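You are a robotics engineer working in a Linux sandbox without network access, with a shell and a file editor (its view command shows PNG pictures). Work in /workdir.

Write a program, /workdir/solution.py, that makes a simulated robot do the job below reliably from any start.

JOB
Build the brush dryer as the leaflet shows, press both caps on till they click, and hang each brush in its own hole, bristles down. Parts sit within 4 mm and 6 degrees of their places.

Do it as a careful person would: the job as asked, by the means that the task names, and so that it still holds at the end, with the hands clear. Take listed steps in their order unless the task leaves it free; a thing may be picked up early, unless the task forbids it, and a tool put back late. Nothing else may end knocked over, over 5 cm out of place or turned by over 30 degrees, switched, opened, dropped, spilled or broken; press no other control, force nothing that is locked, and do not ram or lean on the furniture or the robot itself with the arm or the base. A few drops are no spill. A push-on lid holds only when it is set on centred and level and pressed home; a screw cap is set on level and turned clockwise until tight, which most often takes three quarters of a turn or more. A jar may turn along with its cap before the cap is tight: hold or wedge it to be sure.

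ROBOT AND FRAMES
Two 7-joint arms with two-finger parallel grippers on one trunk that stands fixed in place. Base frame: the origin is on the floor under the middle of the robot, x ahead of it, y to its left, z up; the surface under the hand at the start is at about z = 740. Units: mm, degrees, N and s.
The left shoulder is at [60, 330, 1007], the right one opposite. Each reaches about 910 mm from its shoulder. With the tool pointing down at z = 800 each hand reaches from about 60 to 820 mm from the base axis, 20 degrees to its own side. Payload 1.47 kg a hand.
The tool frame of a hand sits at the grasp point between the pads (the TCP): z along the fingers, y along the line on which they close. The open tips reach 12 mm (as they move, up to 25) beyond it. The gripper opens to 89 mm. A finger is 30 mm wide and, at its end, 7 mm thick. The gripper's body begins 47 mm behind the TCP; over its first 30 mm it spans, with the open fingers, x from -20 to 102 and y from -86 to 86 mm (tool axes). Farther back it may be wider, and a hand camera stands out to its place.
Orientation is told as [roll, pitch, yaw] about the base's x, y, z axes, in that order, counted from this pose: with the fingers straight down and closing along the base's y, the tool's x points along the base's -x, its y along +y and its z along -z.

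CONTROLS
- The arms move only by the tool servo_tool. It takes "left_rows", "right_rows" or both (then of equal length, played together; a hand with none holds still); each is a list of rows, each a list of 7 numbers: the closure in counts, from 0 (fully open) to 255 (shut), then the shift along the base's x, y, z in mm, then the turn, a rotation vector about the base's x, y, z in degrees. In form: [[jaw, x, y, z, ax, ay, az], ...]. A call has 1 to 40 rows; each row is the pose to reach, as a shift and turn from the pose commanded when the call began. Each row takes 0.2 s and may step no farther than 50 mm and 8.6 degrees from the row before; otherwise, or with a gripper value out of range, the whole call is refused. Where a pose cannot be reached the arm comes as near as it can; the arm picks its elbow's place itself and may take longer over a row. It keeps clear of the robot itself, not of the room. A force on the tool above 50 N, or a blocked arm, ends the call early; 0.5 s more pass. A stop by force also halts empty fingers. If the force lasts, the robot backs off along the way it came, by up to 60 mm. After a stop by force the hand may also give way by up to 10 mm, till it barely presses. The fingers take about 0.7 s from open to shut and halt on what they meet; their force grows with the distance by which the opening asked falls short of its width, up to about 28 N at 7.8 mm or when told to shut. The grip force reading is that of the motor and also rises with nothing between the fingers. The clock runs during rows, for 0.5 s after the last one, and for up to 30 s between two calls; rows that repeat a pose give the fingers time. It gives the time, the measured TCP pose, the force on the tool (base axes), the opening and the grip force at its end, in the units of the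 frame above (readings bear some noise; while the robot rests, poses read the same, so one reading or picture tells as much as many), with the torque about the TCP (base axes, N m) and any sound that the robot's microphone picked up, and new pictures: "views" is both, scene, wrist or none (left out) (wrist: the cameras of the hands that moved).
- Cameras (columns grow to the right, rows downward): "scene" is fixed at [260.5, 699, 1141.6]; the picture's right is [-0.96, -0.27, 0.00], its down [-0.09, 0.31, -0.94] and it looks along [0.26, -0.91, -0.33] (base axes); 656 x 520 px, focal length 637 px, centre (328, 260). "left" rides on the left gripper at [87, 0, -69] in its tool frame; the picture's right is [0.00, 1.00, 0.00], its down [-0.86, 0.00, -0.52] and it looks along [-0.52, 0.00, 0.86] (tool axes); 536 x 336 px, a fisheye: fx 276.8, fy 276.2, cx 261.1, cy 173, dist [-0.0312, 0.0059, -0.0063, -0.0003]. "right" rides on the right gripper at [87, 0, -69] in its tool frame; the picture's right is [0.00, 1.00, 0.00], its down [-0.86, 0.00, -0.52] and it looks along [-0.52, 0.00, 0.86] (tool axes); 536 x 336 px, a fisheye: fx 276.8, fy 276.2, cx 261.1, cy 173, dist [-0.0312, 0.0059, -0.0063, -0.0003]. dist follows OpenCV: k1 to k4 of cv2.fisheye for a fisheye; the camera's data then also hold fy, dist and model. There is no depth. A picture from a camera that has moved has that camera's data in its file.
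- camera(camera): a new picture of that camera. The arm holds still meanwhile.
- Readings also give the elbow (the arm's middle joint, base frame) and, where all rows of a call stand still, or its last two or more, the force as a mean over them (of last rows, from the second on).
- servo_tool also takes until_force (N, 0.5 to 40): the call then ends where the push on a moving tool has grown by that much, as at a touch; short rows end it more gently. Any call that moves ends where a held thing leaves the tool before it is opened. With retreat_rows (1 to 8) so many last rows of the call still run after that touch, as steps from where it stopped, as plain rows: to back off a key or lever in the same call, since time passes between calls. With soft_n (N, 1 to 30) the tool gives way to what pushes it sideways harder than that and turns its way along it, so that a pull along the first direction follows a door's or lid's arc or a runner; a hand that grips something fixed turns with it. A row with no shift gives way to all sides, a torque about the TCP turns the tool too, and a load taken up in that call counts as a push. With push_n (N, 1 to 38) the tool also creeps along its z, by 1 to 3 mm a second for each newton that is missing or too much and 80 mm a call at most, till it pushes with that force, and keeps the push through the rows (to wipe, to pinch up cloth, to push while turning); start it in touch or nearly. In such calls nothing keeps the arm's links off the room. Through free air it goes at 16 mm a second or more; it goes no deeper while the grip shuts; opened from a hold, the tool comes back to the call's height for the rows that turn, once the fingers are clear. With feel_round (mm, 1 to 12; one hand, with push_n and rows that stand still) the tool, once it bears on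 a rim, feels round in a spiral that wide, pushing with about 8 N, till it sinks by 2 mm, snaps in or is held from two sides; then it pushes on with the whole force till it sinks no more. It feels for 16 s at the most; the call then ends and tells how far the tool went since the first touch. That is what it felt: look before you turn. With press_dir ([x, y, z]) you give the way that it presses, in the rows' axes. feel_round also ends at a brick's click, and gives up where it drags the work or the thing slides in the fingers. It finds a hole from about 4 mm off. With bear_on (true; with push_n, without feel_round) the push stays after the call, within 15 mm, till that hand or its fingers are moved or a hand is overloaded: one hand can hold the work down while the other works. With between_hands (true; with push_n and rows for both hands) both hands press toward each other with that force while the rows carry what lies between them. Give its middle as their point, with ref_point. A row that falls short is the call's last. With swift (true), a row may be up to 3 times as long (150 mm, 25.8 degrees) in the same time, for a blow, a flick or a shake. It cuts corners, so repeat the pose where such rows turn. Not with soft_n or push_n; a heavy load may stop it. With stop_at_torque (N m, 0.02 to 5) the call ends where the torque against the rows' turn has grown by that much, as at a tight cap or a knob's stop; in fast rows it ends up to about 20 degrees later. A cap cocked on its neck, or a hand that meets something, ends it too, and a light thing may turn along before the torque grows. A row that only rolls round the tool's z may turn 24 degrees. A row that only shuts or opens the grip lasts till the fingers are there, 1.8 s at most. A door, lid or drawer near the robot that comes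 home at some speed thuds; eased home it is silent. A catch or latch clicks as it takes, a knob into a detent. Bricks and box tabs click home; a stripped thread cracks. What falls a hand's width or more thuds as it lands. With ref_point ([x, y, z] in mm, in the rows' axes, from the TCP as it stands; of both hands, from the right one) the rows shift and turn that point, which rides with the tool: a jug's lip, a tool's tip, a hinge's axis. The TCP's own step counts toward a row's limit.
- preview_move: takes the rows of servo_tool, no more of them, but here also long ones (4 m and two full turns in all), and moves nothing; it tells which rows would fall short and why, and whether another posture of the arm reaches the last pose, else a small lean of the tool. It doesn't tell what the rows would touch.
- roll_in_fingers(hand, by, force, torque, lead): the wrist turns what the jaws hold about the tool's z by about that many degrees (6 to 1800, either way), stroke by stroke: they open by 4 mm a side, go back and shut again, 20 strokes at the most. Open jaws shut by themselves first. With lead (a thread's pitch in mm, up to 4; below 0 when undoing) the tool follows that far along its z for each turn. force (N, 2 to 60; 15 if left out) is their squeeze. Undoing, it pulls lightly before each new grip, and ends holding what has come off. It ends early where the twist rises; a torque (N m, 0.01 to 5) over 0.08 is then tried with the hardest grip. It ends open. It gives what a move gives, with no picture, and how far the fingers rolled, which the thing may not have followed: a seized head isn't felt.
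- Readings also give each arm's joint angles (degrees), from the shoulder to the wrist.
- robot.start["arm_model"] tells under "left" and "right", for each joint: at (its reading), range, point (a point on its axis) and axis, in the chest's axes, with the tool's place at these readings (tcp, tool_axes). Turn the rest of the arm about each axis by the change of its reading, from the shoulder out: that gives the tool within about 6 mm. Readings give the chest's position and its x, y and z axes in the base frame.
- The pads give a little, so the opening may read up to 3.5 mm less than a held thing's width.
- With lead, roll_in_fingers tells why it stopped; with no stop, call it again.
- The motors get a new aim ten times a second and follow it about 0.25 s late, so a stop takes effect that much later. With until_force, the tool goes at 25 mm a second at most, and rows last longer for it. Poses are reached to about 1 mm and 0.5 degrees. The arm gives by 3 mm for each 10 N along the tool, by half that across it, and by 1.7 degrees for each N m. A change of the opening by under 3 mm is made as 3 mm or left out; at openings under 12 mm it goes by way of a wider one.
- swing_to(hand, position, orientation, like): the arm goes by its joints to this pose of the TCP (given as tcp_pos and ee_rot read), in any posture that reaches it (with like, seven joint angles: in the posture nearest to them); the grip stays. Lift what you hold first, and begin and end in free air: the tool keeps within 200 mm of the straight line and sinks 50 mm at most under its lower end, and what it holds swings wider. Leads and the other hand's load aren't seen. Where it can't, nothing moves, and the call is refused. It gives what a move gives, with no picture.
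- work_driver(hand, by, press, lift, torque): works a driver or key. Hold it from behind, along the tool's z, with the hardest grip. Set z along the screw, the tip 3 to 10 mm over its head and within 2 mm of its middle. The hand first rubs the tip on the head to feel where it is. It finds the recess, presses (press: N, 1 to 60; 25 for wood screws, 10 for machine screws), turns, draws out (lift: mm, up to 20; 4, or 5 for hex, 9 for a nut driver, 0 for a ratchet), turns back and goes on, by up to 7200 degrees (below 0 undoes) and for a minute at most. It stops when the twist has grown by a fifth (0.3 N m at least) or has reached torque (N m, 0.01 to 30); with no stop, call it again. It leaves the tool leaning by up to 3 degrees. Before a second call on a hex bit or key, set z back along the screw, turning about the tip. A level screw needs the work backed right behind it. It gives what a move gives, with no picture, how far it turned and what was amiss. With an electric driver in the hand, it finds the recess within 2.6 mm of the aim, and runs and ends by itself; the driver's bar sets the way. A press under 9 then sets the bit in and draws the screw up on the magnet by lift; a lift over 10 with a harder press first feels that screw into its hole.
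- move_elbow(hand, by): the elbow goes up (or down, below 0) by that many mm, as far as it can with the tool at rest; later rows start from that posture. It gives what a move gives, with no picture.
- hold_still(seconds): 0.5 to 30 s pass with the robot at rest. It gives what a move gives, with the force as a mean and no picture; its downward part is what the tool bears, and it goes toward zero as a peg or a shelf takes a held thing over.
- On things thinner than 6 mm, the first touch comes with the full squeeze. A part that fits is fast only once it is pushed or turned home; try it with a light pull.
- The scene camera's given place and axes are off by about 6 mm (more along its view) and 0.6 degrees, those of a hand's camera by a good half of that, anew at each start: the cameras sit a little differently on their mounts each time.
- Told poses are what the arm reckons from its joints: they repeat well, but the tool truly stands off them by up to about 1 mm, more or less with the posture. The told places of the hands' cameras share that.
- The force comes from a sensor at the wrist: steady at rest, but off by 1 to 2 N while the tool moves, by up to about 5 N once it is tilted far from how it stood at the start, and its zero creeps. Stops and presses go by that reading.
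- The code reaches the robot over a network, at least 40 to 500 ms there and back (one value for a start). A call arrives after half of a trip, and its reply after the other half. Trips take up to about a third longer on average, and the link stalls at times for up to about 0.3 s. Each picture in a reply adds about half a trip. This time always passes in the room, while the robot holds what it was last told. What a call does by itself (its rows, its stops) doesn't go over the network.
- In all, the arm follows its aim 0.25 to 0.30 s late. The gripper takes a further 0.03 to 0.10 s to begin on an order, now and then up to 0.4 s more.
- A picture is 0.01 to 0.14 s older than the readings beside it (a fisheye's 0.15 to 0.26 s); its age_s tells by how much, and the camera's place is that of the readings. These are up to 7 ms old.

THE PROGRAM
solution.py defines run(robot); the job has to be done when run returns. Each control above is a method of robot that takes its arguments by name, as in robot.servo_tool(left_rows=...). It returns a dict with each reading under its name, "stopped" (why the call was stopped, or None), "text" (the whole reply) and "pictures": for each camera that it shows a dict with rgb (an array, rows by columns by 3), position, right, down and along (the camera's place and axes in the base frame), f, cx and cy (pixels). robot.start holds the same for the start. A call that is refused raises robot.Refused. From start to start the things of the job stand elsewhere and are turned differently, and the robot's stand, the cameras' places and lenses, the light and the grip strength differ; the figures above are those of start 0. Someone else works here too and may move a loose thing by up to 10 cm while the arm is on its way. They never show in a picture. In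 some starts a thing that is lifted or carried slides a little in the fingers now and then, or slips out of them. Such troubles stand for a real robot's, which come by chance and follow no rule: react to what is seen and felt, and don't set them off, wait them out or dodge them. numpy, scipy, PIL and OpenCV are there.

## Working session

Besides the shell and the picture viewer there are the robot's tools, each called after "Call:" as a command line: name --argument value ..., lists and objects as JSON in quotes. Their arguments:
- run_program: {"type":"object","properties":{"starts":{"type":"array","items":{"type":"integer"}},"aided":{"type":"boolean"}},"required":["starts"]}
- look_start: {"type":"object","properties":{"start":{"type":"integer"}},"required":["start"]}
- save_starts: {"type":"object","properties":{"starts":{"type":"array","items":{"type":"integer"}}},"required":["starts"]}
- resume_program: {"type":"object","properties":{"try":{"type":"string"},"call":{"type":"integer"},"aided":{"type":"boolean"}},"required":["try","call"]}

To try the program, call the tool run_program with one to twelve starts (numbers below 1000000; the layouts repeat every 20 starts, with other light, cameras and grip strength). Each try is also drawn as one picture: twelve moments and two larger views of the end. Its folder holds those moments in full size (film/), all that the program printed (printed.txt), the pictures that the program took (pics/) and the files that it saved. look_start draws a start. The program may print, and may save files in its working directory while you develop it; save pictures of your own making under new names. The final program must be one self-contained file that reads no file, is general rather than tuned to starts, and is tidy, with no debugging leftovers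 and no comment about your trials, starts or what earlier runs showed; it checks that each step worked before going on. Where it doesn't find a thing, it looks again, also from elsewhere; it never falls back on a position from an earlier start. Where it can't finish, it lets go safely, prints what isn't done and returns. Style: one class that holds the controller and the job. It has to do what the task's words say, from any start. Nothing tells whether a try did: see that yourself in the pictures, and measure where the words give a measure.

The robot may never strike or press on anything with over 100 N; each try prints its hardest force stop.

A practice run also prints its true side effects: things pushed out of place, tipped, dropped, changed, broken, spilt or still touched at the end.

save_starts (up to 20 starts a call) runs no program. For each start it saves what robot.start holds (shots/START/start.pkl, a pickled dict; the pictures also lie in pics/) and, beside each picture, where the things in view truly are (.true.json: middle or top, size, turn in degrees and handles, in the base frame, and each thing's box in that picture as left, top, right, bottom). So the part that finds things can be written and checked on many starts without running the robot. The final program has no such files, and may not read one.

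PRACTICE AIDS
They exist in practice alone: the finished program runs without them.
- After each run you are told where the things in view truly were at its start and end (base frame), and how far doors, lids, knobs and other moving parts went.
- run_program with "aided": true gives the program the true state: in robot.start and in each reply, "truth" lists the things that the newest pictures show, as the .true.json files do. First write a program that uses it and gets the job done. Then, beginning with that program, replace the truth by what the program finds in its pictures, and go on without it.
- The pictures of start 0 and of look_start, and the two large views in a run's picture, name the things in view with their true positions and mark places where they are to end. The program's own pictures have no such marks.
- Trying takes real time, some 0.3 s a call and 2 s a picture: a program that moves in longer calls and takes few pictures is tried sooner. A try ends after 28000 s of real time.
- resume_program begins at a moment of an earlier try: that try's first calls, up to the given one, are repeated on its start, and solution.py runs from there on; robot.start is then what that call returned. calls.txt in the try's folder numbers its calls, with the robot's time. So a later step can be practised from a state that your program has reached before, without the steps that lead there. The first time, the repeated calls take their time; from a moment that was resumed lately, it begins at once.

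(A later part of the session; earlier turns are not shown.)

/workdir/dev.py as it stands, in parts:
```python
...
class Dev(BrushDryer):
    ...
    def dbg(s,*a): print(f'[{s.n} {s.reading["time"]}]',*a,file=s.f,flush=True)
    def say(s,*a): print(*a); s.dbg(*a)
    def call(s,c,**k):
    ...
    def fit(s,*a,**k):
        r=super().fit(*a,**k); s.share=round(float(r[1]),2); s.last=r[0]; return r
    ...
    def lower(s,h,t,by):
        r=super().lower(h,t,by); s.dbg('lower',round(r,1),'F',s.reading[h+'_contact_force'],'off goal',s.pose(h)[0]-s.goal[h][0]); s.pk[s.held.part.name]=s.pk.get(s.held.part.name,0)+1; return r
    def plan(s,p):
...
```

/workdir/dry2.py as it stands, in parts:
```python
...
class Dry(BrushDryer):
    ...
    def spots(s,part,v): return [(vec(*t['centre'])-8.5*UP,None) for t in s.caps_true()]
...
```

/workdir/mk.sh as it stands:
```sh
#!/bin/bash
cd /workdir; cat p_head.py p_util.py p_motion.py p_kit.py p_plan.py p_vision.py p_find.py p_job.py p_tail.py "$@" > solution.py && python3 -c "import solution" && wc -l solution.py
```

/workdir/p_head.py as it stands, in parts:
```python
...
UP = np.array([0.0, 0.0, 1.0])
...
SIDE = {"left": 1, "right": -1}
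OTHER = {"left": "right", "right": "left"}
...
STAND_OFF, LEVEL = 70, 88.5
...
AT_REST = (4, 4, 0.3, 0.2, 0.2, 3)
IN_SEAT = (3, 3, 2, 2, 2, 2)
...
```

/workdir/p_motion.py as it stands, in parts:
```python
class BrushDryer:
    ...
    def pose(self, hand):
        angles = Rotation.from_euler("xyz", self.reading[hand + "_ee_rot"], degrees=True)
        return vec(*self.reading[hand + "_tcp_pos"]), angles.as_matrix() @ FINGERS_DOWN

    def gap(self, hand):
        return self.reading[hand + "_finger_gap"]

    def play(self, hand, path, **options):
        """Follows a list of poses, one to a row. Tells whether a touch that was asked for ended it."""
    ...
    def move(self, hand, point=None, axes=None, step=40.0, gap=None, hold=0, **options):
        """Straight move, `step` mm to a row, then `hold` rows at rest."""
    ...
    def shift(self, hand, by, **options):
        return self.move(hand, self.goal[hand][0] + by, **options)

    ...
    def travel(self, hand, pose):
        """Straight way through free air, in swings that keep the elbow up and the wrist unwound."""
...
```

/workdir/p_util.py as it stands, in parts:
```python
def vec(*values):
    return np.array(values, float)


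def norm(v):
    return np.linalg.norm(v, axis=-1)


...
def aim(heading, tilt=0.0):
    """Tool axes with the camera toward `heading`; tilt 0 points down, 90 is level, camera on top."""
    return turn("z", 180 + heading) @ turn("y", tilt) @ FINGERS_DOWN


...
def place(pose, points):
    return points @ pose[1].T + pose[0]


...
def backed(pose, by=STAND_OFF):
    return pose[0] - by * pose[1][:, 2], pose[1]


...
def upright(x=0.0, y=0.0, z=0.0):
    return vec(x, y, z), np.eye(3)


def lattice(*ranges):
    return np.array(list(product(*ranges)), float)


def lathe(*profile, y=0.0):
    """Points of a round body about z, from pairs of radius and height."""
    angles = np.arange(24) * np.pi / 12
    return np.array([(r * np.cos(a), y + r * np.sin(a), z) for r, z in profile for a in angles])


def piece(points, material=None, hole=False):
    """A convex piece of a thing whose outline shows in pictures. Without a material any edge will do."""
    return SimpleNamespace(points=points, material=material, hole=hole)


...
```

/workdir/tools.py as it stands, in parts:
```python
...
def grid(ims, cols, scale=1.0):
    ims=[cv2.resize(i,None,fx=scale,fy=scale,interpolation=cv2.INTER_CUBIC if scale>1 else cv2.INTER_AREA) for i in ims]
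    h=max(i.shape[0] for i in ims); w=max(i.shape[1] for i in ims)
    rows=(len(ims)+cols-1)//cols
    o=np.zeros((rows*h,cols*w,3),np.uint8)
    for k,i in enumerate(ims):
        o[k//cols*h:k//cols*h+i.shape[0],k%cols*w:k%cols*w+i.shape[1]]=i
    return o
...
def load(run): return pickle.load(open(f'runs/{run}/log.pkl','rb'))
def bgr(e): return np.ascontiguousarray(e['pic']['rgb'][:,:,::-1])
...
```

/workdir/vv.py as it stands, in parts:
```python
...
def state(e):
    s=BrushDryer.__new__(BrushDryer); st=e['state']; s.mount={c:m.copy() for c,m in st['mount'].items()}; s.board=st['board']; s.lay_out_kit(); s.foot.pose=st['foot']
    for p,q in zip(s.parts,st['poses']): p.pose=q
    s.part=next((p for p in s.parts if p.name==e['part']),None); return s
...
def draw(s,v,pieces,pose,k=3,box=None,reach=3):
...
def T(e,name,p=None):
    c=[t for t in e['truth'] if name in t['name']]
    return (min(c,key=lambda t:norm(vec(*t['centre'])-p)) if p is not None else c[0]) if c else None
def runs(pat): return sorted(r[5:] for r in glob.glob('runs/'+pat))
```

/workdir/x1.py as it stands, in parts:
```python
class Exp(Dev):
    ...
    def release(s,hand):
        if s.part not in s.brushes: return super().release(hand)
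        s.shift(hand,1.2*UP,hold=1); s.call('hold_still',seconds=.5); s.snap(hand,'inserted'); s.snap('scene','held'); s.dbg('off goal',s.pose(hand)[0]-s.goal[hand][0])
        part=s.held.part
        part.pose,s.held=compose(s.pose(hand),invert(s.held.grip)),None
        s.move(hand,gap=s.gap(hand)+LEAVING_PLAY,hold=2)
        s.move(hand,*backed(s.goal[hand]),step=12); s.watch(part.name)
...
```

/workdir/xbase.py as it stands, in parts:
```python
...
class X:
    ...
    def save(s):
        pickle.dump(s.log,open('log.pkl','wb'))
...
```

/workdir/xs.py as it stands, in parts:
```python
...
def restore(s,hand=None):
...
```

```bash
cd /workdir && grep " T " runs/026_start4/full.txt | cut -c1-160; grep ">>" runs/026_start4/full.txt | head
```

```text
[475 654.0] T 0 [0. 0.] 0.0 14 at [0.  0.1 0.1] tilts 0 0 0 0 calm True True True dur 0
[489 673.9] T 1 [-0.6 -0.2] 1.2 14 at [-0.7  0.  -0.3] tilts 0 0 0 0 calm True True True dur 0
[503 693.7] T 2 [-0.  0.] 0.0 14 at [ 0.5  0.6 -1.3] tilts 0 0 0 0 calm True True True dur 0
[540 752.7] T 3 [ 0.1 -0.5] 1.2 14 at [ 0.5 -0.4 -0.2] tilts 0 0 5 5 calm True False False dur 24
[554 772.5] T 4 [-0.6 -0.1] 0.0 7 at [-0.3  0.7 -0.6] tilts 0 0 0 0 calm True True True dur 0
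[568 792.3] T 5 [-0.9 -0.7] 0.0 14 at [-0.3  0.4 -0.9] tilts 0 0 0 0 calm False True True dur 0
[582 812.2] T 6 [-0. -0.] 3.0 7 at [0.5 0.8 1.6] tilts 0 0 0 0 calm True True True dur 0
[597 834.2] T 7 [0.7 0.1] 3.0 7 at [0.7 0.8 2.2] tilts 0 0 6 5 calm False False False dur 2
[624 876.0] T 8 [-1.   1.4] 1.2 7 at [-0.8  2.2  0.4] tilts 1 0 5 9 calm False False False dur 14
[638 896.0] T 9 [0. 0.] 1.2 7 at [ 0.1  0.4 -0.2] tilts 0 0 0 0 calm True True True dur 0
[661 931.5] T 10 [ 1.3 -1.4] 1.2 14 at [ 1.1 -0.6  0.2] tilts 0 0 2 5 calm True False False dur 10
[675 951.5] T 11 [-1.3  0.4] 3.0 14 at [-0.7  1.4  2.1] tilts 0 0 1 0 calm True False True dur 0
[689 971.4] T 12 [ 0.3 -0.7] 3.0 7 at [0.8 0.4 1.4] tilts 0 0 0 0 calm True True True dur 0
[703 991.0] T 13 [0.  0.8] 0.0 4 at [ 0.4  1.4 -0.9] tilts 0 0 0 0 calm True True True dur 0
[717 1010.8] T 14 [1.  0.5] 3.0 14 at [1.3 1.3 1.8] tilts 0 0 0 0 calm False True True dur 0
[731 1030.7] T 15 [ 0. -0.] 1.2 4 at [ 0.5  0.9 -0.4] tilts 0 0 0 0 calm False True True dur 0
[893 1295.6] T 16 [1.1 1.1] 3.0 7 at [1.7 1.8 2. ] tilts 0 0 4 7 calm True False False dur 150
```

```bash
cd /workdir && cat > x2.py <<'E'
class Exp(Dev):
    def st(s):
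        return {t['name'][:3]:(*t['centre'],t['yaw'],t['tilt']) for t in s.reading['truth'] if t['centre'][2]>840 and t['name'][:3] in('bru','pin','tea','bla','red','pur','yel')}
    def tilt(s): return max(v[4] for v in s.st().values())
    def calm(s,n=2,dt=.5):
        a=s.st()
        for k in range(n):
            s.call('hold_still',seconds=dt)
            b=s.st()
            if any(max(abs(np.subtract(a[k],b[k])))>1 for k in a if k in b): return False
        return s.tilt()<2
    def run(s):
        restore(s); h=s.active; p=s.held.part; P,A=s.goal[h]; rng=np.random.default_rng(2); R=[]; t00=time.time()
        s.move(h,gap=p.width+7,hold=2); P=P-UP
        for k in range(NT):
            d=vec(*rng.uniform(-1.2,1.2,2),0)+BIAS; force,rise,play=VAR[k%len(VAR)]
            try:
                s.move(h,gap=0,hold=2)
                s.play(h,[(P+4*UP,A),(P+d+4*UP,A)]); s.shift(h,-12*UP,step=3,until_force=force)
                if rise: s.shift(h,rise*UP,hold=1)
                q=s.pose(h)[0]-P; F=s.reading[h+'_contact_force'][2]; t1=s.tilt()
                s.move(h,gap=s.gap(h)+play,hold=2); t2=s.tilt(); dur=0
                while not s.calm(2,.5) and dur<12: dur+=2; s.call('hold_still',seconds=1.)
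                s.dbg('T',k,d[:2],force,rise,play,'at',q,F,'tilts',t1,t2,'dur',dur)
                R.append((d[0],d[1],k%len(VAR),*q,F,t1,t2,dur)); np.save('R.npy',np.array(R,float))
                if dur>=12:
                    s.move(h,*backed(s.goal[h]),step=12)
                    while not s.calm(2,.5) and dur<400: dur+=6; s.call('hold_still',seconds=5.)
                    s.dbg('  long',dur)
                    if dur>=400: break
                s.move(h,P,A,step=12,gap=p.width+7)
            except RuntimeError as e:
                s.say(k,e); break
        R=np.array(R,float); print('real',time.time()-t00)
        for i,v in enumerate(VAR): r=R[R[:,2]==i]; print(v,len(r),(r[:,-1]>0).sum(),'F',r[:,6].mean().round(1))
NT=120; BIAS=vec(0,0,0); VAR=[(3,0,7),(8,0,7),(3,0,4),(3,1.2,7)]
E
./mk.sh dev.py xs.py x2.py
```

```text
1047 solution.py
```

Call:
resume_program --try "024_start4" --call 461 --aided true

```text
start 4: the program ran to its end; ended at 2300 s after 1141 calls; force stops 0; side effects: none; picture: runs/027_start4/film.png
truly, at the start (base frame, mm): brush rail middle [430.0, -55.0, 765.0], turned -90.0 degrees; square post middle [364.0, 30.0, 802.0], turned -90.0 degrees; square post middle [364.0, -140.0, 802.0], turned -90.0 degrees; pink blush brush middle [450.0, -262.0, 769.0], turned -90.0 degrees; black buffing brush middle [453.0, 196.0, 768.0], turned -90.0 degrees; teal contour brush middle [452.0, 112.0, 767.0], turned -90.0 degrees; red concealer brush middle [455.0, -304.0, 766.0], turned -90.0 degrees; purple blending brush middle [454.0, 154.0, 765.0], turned -90.0 degrees; yellow liner brush middle [458.0, -220.0, 764.0], turned -90.0 degrees; post cap middle [345.0, -92.0, 756.0], turned 93.0 degrees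; post cap middle [304.0, -14.0, 749.0], turned -116.0 degrees; dryer foot middle [523.0, -55.0, 761.0], turned -90.0 degrees; green work board middle [468.0, -55.0, 756.0], turned -90.0 degrees; dryer leaflet middle [774.0, -14.0, 873.0], turned -96.0 degrees
truly, at the end (base frame, mm): brush rail middle [523.0, -54.0, 845.0], turned -90.0 degrees; square post middle [524.0, 64.0, 808.0], turned -90.0 degrees; square post middle [524.0, -173.0, 808.0], turned -90.0 degrees; pink blush brush middle [523.0, 34.0, 866.0], turned 17.0 degrees; black buffing brush middle [524.0, -2.0, 869.0], turned 146.0 degrees; teal contour brush middle [523.0, -36.0, 868.0], turned -74.0 degrees; red concealer brush middle [523.0, -72.0, 870.0], turned 146.0 degrees; purple blending brush middle [523.0, -107.0, 870.0], turned -57.0 degrees; yellow liner brush middle [524.0, -142.0, 873.0], turned 54.0 degrees; post cap middle [524.0, -173.0, 861.0], turned 90.0 degrees; post cap middle [524.0, 64.0, 861.0], turned -111.0 degrees; dryer foot middle [524.0, -54.0, 761.0], turned -90.0 degrees; green work board middle [468.0, -55.0, 756.0], turned -90.0 degrees; dryer leaflet middle [774.0, -14.0, 873.0], turned -96.0 degrees
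real 3027.506584405899
(3, 0, 7) 30 4 F 2.4
(8, 0, 7) 30 5 F 2.4
(3, 0, 4) 30 6 F 2.4
(3, 1.2, 7) 30 9 F 1.9
t 2299.6 calls 1602 pecks {}
```

```bash
cd /workdir && python3 - <<'E'
import numpy as np
np.set_printoptions(linewidth=200,suppress=True,precision=1)
R=np.load('runs/027_start4/R.npy')
r=R[:,-1]>0
print(R[r][:,2:])
print('calm mean',R[~r][:,3:7].mean(0),R[~r][:,3:7].std(0)); print('rat mean',R[r][:,3:7].mean(0),R[r][:,3:7].std(0))
for j,n in((3,'x'),(4,'y'),(5,'z'),(6,'F')):
    o=np.argsort(R[:,j]); print(n,[(round(R[c,j].mean(),1),int(r[c].sum())) for c in np.array_split(o,6)])
E
grep long runs/027_start4/full.txt | awk '{print $NF}' | tr '\n' ' '; grep ">>" runs/027_start4/full.txt | head
```

```text
[[ 1.   0.9  0.5  0.2  2.7  1.   1.  12. ]
 [ 2.   0.4  0.3 -0.3  1.8  4.   3.  12. ]
 [ 3.   0.9  0.1  1.3  1.7  1.   3.   6. ]
 [ 0.   1.7  0.5 -0.4  2.   7.   2.   4. ]
 [ 3.   0.2 -0.5  1.   1.9  1.   2.   2. ]
 [ 2.   0.8  0.3 -0.4  2.8  0.   3.   2. ]
 [ 0.   1.2  1.3  0.3  2.9  1.   3.  12. ]
 [ 2.   1.1 -0.6  0.   2.7  0.   5.  12. ]
 [ 1.   1.2  0.5 -0.5  2.2  3.   3.  12. ]
 [ 3.   0.8  0.8  1.3  1.9  6.   6.   6. ]
 [ 0.   1.  -0.1 -0.5  3.   5.   5.  12. ]
 [ 3.   1.   0.6  1.3  1.9  1.   2.   2. ]
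 [ 3.   0.7  0.7  0.9  1.9  1.   5.  12. ]
 [ 1.   1.   0.   0.   2.8  1.   2.   4. ]
 [ 3.   0.6  0.9  0.4  1.7  0.   3.   4. ]
 [ 3.   1.3 -0.6  0.8  1.6  1.   2.   2. ]
 [ 2.   1.   1.   0.   2.3  0.   4.   6. ]
 [ 0.  -0.7  1.2 -0.4  2.4  0.   4.   6. ]
 [ 1.   1.7  0.  -0.5  2.6  0.   2.  10. ]
 [ 2.   1.   0.9 -0.4  2.6  0.   2.   2. ]
 [ 2.  -1.1  1.1 -0.4  2.2  1.   3.   2. ]
 [ 1.   0.6  0.6  0.1  2.1  1.   8.   2. ]
 [ 3.   1.1  1.   0.4  2.1  6.   1.  12. ]
 [ 3.  -0.7 -0.1  0.6  1.7  4.   6.   8. ]]
calm mean [0.2 0.4 0.2 2.3] [0.7 0.6 0.5 0.3]
rat mean [0.7 0.4 0.2 2.2] [0.7 0.5 0.6 0.4]
x [(np.float64(-0.7), 3), (np.float64(-0.3), 0), (np.float64(0.1), 1), (np.float64(0.5), 4), (np.float64(1.0), 10), (np.float64(1.4), 6)]
y [(np.float64(-0.5), 3), (np.float64(-0.1), 3), (np.float64(0.2), 4), (np.float64(0.6), 6), (np.float64(0.9), 5), (np.float64(1.3), 3)]
z [(np.float64(-0.5), 8), (np.float64(-0.3), 1), (np.float64(-0.0), 3), (np.float64(0.2), 2), (np.float64(0.5), 5), (np.float64(1.1), 5)]
F [(np.float64(1.7), 6), (np.float64(2.0), 5), (np.float64(2.2), 3), (np.float64(2.3), 2), (np.float64(2.5), 2), (np.float64(2.8), 6)]
36 24 12 42 168 42 12 24 
```

```bash
cd /workdir
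python3 - <<'E'
import re,glob,numpy as np
np.set_printoptions(linewidth=200,suppress=True,precision=2)
A=lambda s:np.array(s.split(),float)
D={}
for f in sorted(glob.glob('runs/02[34]_*/full.txt')):
    cur={}
    for l in open(f):
        m=re.search(r'base (\w+) brush (\w+) ([\d.]+) moved \[(.*?)\] err \[(.*?)\]',l)
        if m: cur=dict(h=m[2],base=A(m[5]))
        m=re.search(r'match (\w+) brush .*? err \[(.*?)\] tilt 90',l)
        if m: cur['pick']=A(m[2])
        m=re.search(r'grip (\w+) brush ([\d.]+) slid \[(.*?)\] turn \[(.*?)\] err \[(.*?)\]',l)
        if m: cur.update(c=m[1],slid=A(m[3]),turn=A(m[4]),err=A(m[5]))
        m=re.search(r'\] off goal \[(.*?)\]',l)
        if m and 'c' in cur: cur['off']=A(m[1]); D.setdefault(cur['c'],[]).append(cur); cur={}
for c,v in D.items():
    print(c,len(v),*[f"{k} {np.median([x[k] for x in v],0)} sd {np.std([x[k] for x in v],0).round(1)}" for k in('base','slid','err','off')],sep=' | ')
for h in('left','right'):
    v=[x for c in D.values() for x in c if x['h']==h]
    print(h,len(v),*[f"{k} {np.median([x[k] for x in v],0)} sd {np.std([x[k] for x in v],0).round(1)}" for k in('base','slid','turn','err','off')],sep=' | ')
    t=np.array([x['base']-x['err']+x['off'] for x in v]); print('  total',np.median(t,0),t.std(0))
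E
```

```text
pink | 11 | base [0.  0.1 0.7] sd [0.4 0.5 0.2] | slid [-0.5  0.2  0.5] sd [0.3 0.2 0.4] | err [ 0.4 -0.2 -0.2] sd [0.4 0.5 0.4] | off [0.5 0.3 0. ] sd [0.3 0.4 0. ]
black | 12 | base [-0.3 -0.2  0.7] sd [0.6 0.7 0.1] | slid [-0.8   0.1   0.45] sd [0.5 0.2 0.5] | err [ 0.35 -0.1  -0.25] sd [0.7 0.4 0.5] | off [ 0.5 -0.3  0. ] sd [0.3 0.2 0. ]
teal | 12 | base [-0.4   0.15  0.7 ] sd [0.6 0.5 0.1] | slid [-0.65  0.2   0.55] sd [0.6 0.2 0.6] | err [ 0.3  -0.05 -0.5 ] sd [0.7 0.5 0.5] | off [ 0.55 -0.05  0.  ] sd [0.3 0.2 0. ]
red | 11 | base [-0.1  0.   0.7] sd [0.5 0.7 0.1] | slid [-0.5  0.3  0.7] sd [0.7 0.2 0.9] | err [ 0.7 -0.2 -0.1] sd [0.6 0.5 0.7] | off [0.4 0.  0. ] sd [0.3 0.3 0. ]
purple | 12 | base [-0.45 -0.2   0.7 ] sd [0.5 0.6 0.1] | slid [-0.8  0.1  1. ] sd [0.7 0.2 0.7] | err [ 0.4  -0.05 -0.6 ] sd [0.8 0.5 0.6] | off [ 0.75 -0.05  0.  ] sd [0.5 0.3 0. ]
yellow | 12 | base [-0.05  0.15  0.7 ] sd [1.6 0.9 0.1] | slid [-0.2   0.25  0.25] sd [0.4 0.2 0.4] | err [ 0.25 -0.25  0.25] sd [0.4 0.4 0.4] | off [0.3 0.2 0. ] sd [0.3 0.3 0. ]
left | 36 | base [-0.35 -0.15  0.7 ] sd [0.6 0.6 0.1] | slid [-0.8  0.1  0.6] sd [0.6 0.2 0.6] | turn [ 0.   -0.25  0.  ] sd [0.  0.3 0.1] | err [ 0.3  -0.1  -0.45] sd [0.7 0.5 0.6] | off [ 0.6 -0.1  0. ] sd [0.4 0.3 0. ]
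  total [-0.3  -0.15  1.2 ] [0.6  0.6  0.58]
right | 34 | base [-0.05  0.1   0.7 ] sd [1.1 0.7 0.1] | slid [-0.45  0.2   0.45] sd [0.5 0.2 0.7] | turn [ 0.  -0.4 -0.1] sd [0.  0.3 0.1] | err [ 0.4 -0.2 -0.1] sd [0.5 0.4 0.5] | off [0.4 0.2 0. ] sd [0.3 0.4 0. ]
  total [-0.05  0.25  0.8 ] [1.1  0.78 0.53]
```

```bash
cd /workdir && python3 - <<'E'
import re,glob,numpy as np
np.set_printoptions(linewidth=200,suppress=True,precision=2)
A=lambda s:np.array(s.split(),float)
V=[]
for f in sorted(glob.glob('runs/02[34]_*/full.txt')):
    cur={}
    for l in open(f):
        m=re.search(r'base (\w+) brush (\w+) ([\d.]+) moved \[(.*?)\] err \[(.*?)\].*rel \[(.*?)\]',l)
        if m: cur=dict(h=m[2],base=A(m[5]),rel=A(m[6]),f=f[9:-9],bs=float(m[3]))
        m=re.search(r'grip (\w+) brush ([\d.]+) slid \[(.*?)\] turn \[(.*?)\] err \[(.*?)\]',l)
        if m: cur.update(c=m[1],slid=A(m[3]),turn=A(m[4]),err=A(m[5]))
        m=re.search(r'\] off goal \[(.*?)\]',l)
        if m and 'c' in cur: cur['off']=A(m[1]); V.append(cur); cur={}
s=np.array([v['slid'] for v in V]); print(np.sort(np.linalg.norm(s,axis=1)).round(1))
ok=np.linalg.norm(s,axis=1)<3.5
e=np.array([v['err'] for v in V])[ok]; s=s[ok]
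for k in(0,.3,.5,.7,1): x=e[:,0]-k*s[:,2]; y=e[:,1]+k*s[:,1]; print(k,x.mean().round(2),x.std().round(2),y.mean().round(2),y.std().round(2))
for f in sorted({v['f'] for v in V}): print(f,*[f"{v['h'][0]}{v['rel'][:2]}" for v in V if v['f']==f])
E
```

```text
[0.3 0.3 0.4 0.4 0.4 0.4 0.4 0.4 0.4 0.5 0.5 0.5 0.5 0.5 0.5 0.6 0.6 0.6 0.6 0.6 0.6 0.6 0.6 0.7 0.7 0.7 0.8 0.8 0.8 0.8 0.8 0.8 0.9 0.9 0.9 0.9 1.  1.  1.  1.  1.1 1.1 1.1 1.1 1.1 1.1 1.1 1.2 1.2
 1.2 1.2 1.2 1.2 1.3 1.3 1.3 1.5 1.5 1.6 1.6 1.8 1.8 1.8 2.  2.2 2.7 2.9 3.  3.  4.5]
0 0.49 0.64 -0.11 0.47
0.3 0.31 0.6 -0.06 0.44
0.5 0.19 0.6 -0.02 0.43
0.7 0.07 0.63 0.01 0.42
1 -0.11 0.7 0.07 0.4
start0 r[55.1  0.5] l[54.2  0.4] l[54.5  0.5] r[55.1  0.3] l[54.6  0.3] r[55.2  0.1]
start1 r[54.7  0.4] l[54.4  0.1] l[54.2  0.2] l[53.1  0.1] r[53.3  0.7]
start10 r[55.  -0.3] l[54.2 -0.5] l[55.2  0.4] r[55.8  0.5] l[55.7  0.4] r[55.6  0.6]
start11 r[53.9  0.1] l[54.4  0.9] l[54.3  0.9] r[54.2  0.1] l[53.5  0.5] r[53.8 -1.5]
start13 r[55.3  0.1] l[55.4 -0.1] l[55.3  0.1] r[55.   0.2] l[55.4 -0.1] r[55.   0.1]
start18 r[54.7  0.4] l[54.3 -0.2] l[54.7 -0.2] r[54.7  0.6] l[54.2  0.1] r[54.3  0.9]
start2 r[55.6 -0.6] l[54.3  0.3] l[54.2  0.3] r[55.3 -0.5] l[53.7  0.6] r[57.2 -1.2]
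start3 r[54.6  0.5] l[54.2  0.4] l[54.7  0.3] r[55.8 -0.8] l[55.  -0.2] r[55.9 -0.8]
start4 r[54.3  0.4] l[54.6  0.2] l[54.5 -0.5] r[53.8 -0.6] l[54.7 -0.5] r[53.1 -0. ]
start6 r[54.3  0.2] l[55.4  0.3] l[55.6  0.2] r[54.2  0.3] l[54.8  0.3] r[54.1  0.5]
start7 l[55.  -0.5] l[54.8 -0.4] r[54.9  0.3] l[55.1 -0.7] r[55.   0.3]
start8 r[54.7  0. ] l[55.   0.6] l[54.5  0.7] r[55.1  0.3] l[55.   0.7] r[54.8  0.7]
```

```bash
cd /workdir && cat > x2.py <<'E'
class Exp(Dev):
    def run(s):
        s.board=upright(618,0,748)
        for h,side in SIDE.items():
            o=OTHER[h]
            s.travel(o,(vec(430,-side*425,1100),aim(0))); s.travel(h,(vec(430,side*100,1100),aim(0)))
            for z in (990,900):
                for x in (350,380,410,450):
                    row=[]; s.travel(h,(vec(430,side*60,1000),aim(4*side,LEVEL)))
                    for y in (-40,0,40,80,120,160,200,240):
                        P=vec(x,-side*y,z); A=aim(4*side,LEVEL)
                        try: s.travel(h,(P,A))
                        except RuntimeError as e: row.append(f'{y}:'+str(e)[-38:]); break
                    print(h,z,x,*row)
            s.travel(h,(vec(430,side*60,1000),aim(4*side,LEVEL))); s.travel(h,(vec(430,side*425,1100),aim(0)))
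E
./mk.sh dev.py x2.py
cat > w6.py <<'E'
from vv import *
L=load('024_start1')
E=[e for e in L if e['part']=='red brush' and e['tag']=='survey'][:10]
s=state(E[0]); vs=[V(s,e) for e in E]
print([(a-s.board[0],w) for a,w in s.spots(s.part,vs)])
cv2.imwrite('v/a.png',grid([bgr(e) for e in E],3,.75))
E
python3 w6.py
```

```text
1015 solution.py
[]
```

Call:
run_program --starts '[5]' --aided true

```text
start 5: the program ran to its end; ended at 236 s after 171 calls; force stops 0; side effects: none; picture: runs/028_start5/film.png
truly, at the start (base frame, mm): brush rail middle [580.0, -105.0, 765.0], turned -90.0 degrees; square post middle [514.0, -20.0, 802.0], turned -90.0 degrees; square post middle [514.0, -190.0, 802.0], turned -90.0 degrees; pink blush brush middle [600.0, -312.0, 769.0], turned -90.0 degrees; black buffing brush middle [603.0, 146.0, 768.0], turned -90.0 degrees; teal contour brush middle [602.0, 62.0, 767.0], turned -90.0 degrees; red concealer brush middle [605.0, -354.0, 766.0], turned -90.0 degrees; purple blending brush middle [604.0, 104.0, 765.0], turned -90.0 degrees; yellow liner brush middle [608.0, -270.0, 764.0], turned -90.0 degrees; post cap middle [453.0, -253.0, 749.0], turned -105.0 degrees; post cap middle [482.0, 66.0, 756.0], turned 40.0 degrees; green work board middle [618.0, -105.0, 756.0], turned -90.0 degrees; dryer foot middle [673.0, -105.0, 761.0], turned -90.0 degrees
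truly, at the end (base frame, mm): brush rail middle [580.0, -105.0, 765.0], turned -90.0 degrees; square post middle [514.0, -20.0, 802.0], turned -90.0 degrees; square post middle [514.0, -190.0, 802.0], turned -90.0 degrees; pink blush brush middle [600.0, -312.0, 769.0], turned -90.0 degrees; black buffing brush middle [603.0, 146.0, 768.0], turned -90.0 degrees; teal contour brush middle [602.0, 62.0, 767.0], turned -90.0 degrees; red concealer brush middle [605.0, -354.0, 766.0], turned -90.0 degrees; purple blending brush middle [604.0, 104.0, 765.0], turned -90.0 degrees; yellow liner brush middle [608.0, -270.0, 764.0], turned -90.0 degrees; post cap middle [453.0, -253.0, 749.0], turned -105.0 degrees; post cap middle [482.0, 66.0, 756.0], turned 40.0 degrees
left 990 350 160:: it found no way there; nothing moved
left 990 380 160:: it found no way there; nothing moved
left 990 410 200:: it found no way there; nothing moved
left 990 450
left 900 350 160:: it found no way there; nothing moved
left 900 380 160:: it found no way there; nothing moved
left 900 410 240:: it found no way there; nothing moved
left 900 450
right 990 350 160:: it found no way there; nothing moved
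right 990 380 160:: it found no way there; nothing moved
right 990 410 200:: it found no way there; nothing moved
right 990 450
right 900 350 160:: it found no way there; nothing moved
right 900 380 160:: it found no way there; nothing moved
right 900 410 240:: it found no way there; nothing moved
right 900 450
t 235.6 calls 159 pecks {}
```

View /workdir/v/a.png

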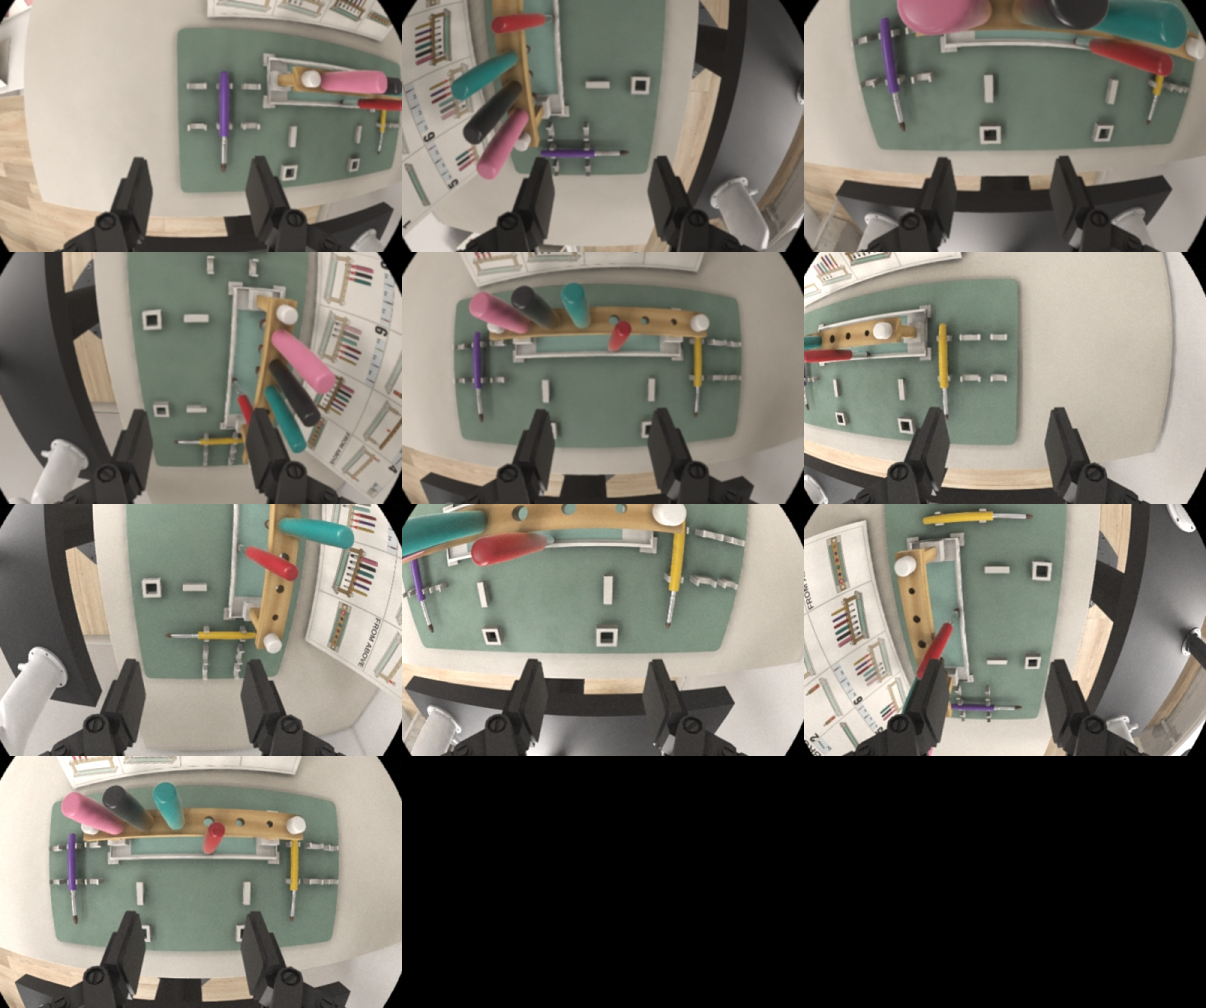

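```bash
cd /workdir
cat > w7.py <<'E'
from vv import *
ims=[]; res={}
for r in runs('02[34]_*'):
    L=load(r)
    for e in L:
        if e['part'] and 'post' in e['part'] and e['tag'] in('take','confirm'):
            s=state(e); v=V(s,e); p=s.part; g=p.pose
            t=T(e,'square post',g[0]+54.5*UP)
            if not t: continue
            tr=vec(*t['centre'])+(.4,0,0)
            cut=lambda z:piece(np.maximum(p.pieces[0].points,(-8,-8,z)),'wood')
            for name,P in dict(old=[cut(20)],pin=[cut(20),p.pieces[1]],full=p.pieces,c12=[cut(12 if e['tag']=='take' else 20),p.pieces[1]],top=[cut(20),piece(lattice((-8,8),(-8,8),(84,))),p.pieces[1]],tip=[cut(20),piece(lathe((4,84),(4,108),(3,109)))]).items():
                pose,sh=s.fit([v],P,g,AT_REST if e['tag']=='take' else IN_SEAT)
                res.setdefault((e['tag'],name),[]).append([*(place(pose,74*UP)-tr)[:2],sh])
                if name=='pin' and e['tag']=='take': ims.append(draw(s,v,P,pose,k=4,box=(240,400)))
for k,v in res.items(): v=np.array(v); print(k,v.mean(0).round(2).tolist(),v.std(0).round(2).tolist(),np.abs(v).max(0),v[:,2].min().round(2))
cv2.imwrite('v/a.png',grid(ims[::3][:10],5))
E
python3 w7.py
```

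```text
('take', 'old') [0.91, -0.03, 0.87] [1.12, 0.33, 0.04] [3.7 0.8 1. ] 0.76
('take', 'pin') [0.95, -0.04, 0.85] [0.58, 0.33, 0.05] [2.4 0.8 0.9] 0.73
('take', 'full') [0.5, -0.03, 0.77] [0.5, 0.33, 0.04] [1.7 0.8 0.8] 0.7
('take', 'c12') [0.66, -0.03, 0.88] [0.49, 0.33, 0.04] [2.  0.8 1. ] 0.8
('take', 'top') [0.26, -0.03, 0.81] [0.49, 0.33, 0.04] [1.6 0.8 0.9] 0.72
('take', 'tip') [0.3, -0.05, 0.89] [0.48, 0.33, 0.03] [1.7 0.8 0.9] 0.81
('confirm', 'old') [0.49, -0.02, 0.88] [0.85, 0.58, 0.04] [2.2 1.1 0.9] 0.77
('confirm', 'pin') [0.45, -0.03, 0.79] [0.73, 0.58, 0.06] [2.1 1.1 0.9] 0.65
('confirm', 'full') [-0.63, -0.0, 0.71] [1.07, 0.57, 0.07] [2.8 1.  0.8] 0.52
('confirm', 'c12') [0.45, -0.03, 0.79] [0.73, 0.58, 0.06] [2.1 1.1 0.9] 0.65
('confirm', 'top') [0.23, -0.02, 0.8] [0.75, 0.58, 0.05] [1.7 1.1 0.9] 0.67
('confirm', 'tip') [0.55, -0.04, 0.83] [0.79, 0.58, 0.04] [1.9 1.1 0.9] 0.74
```

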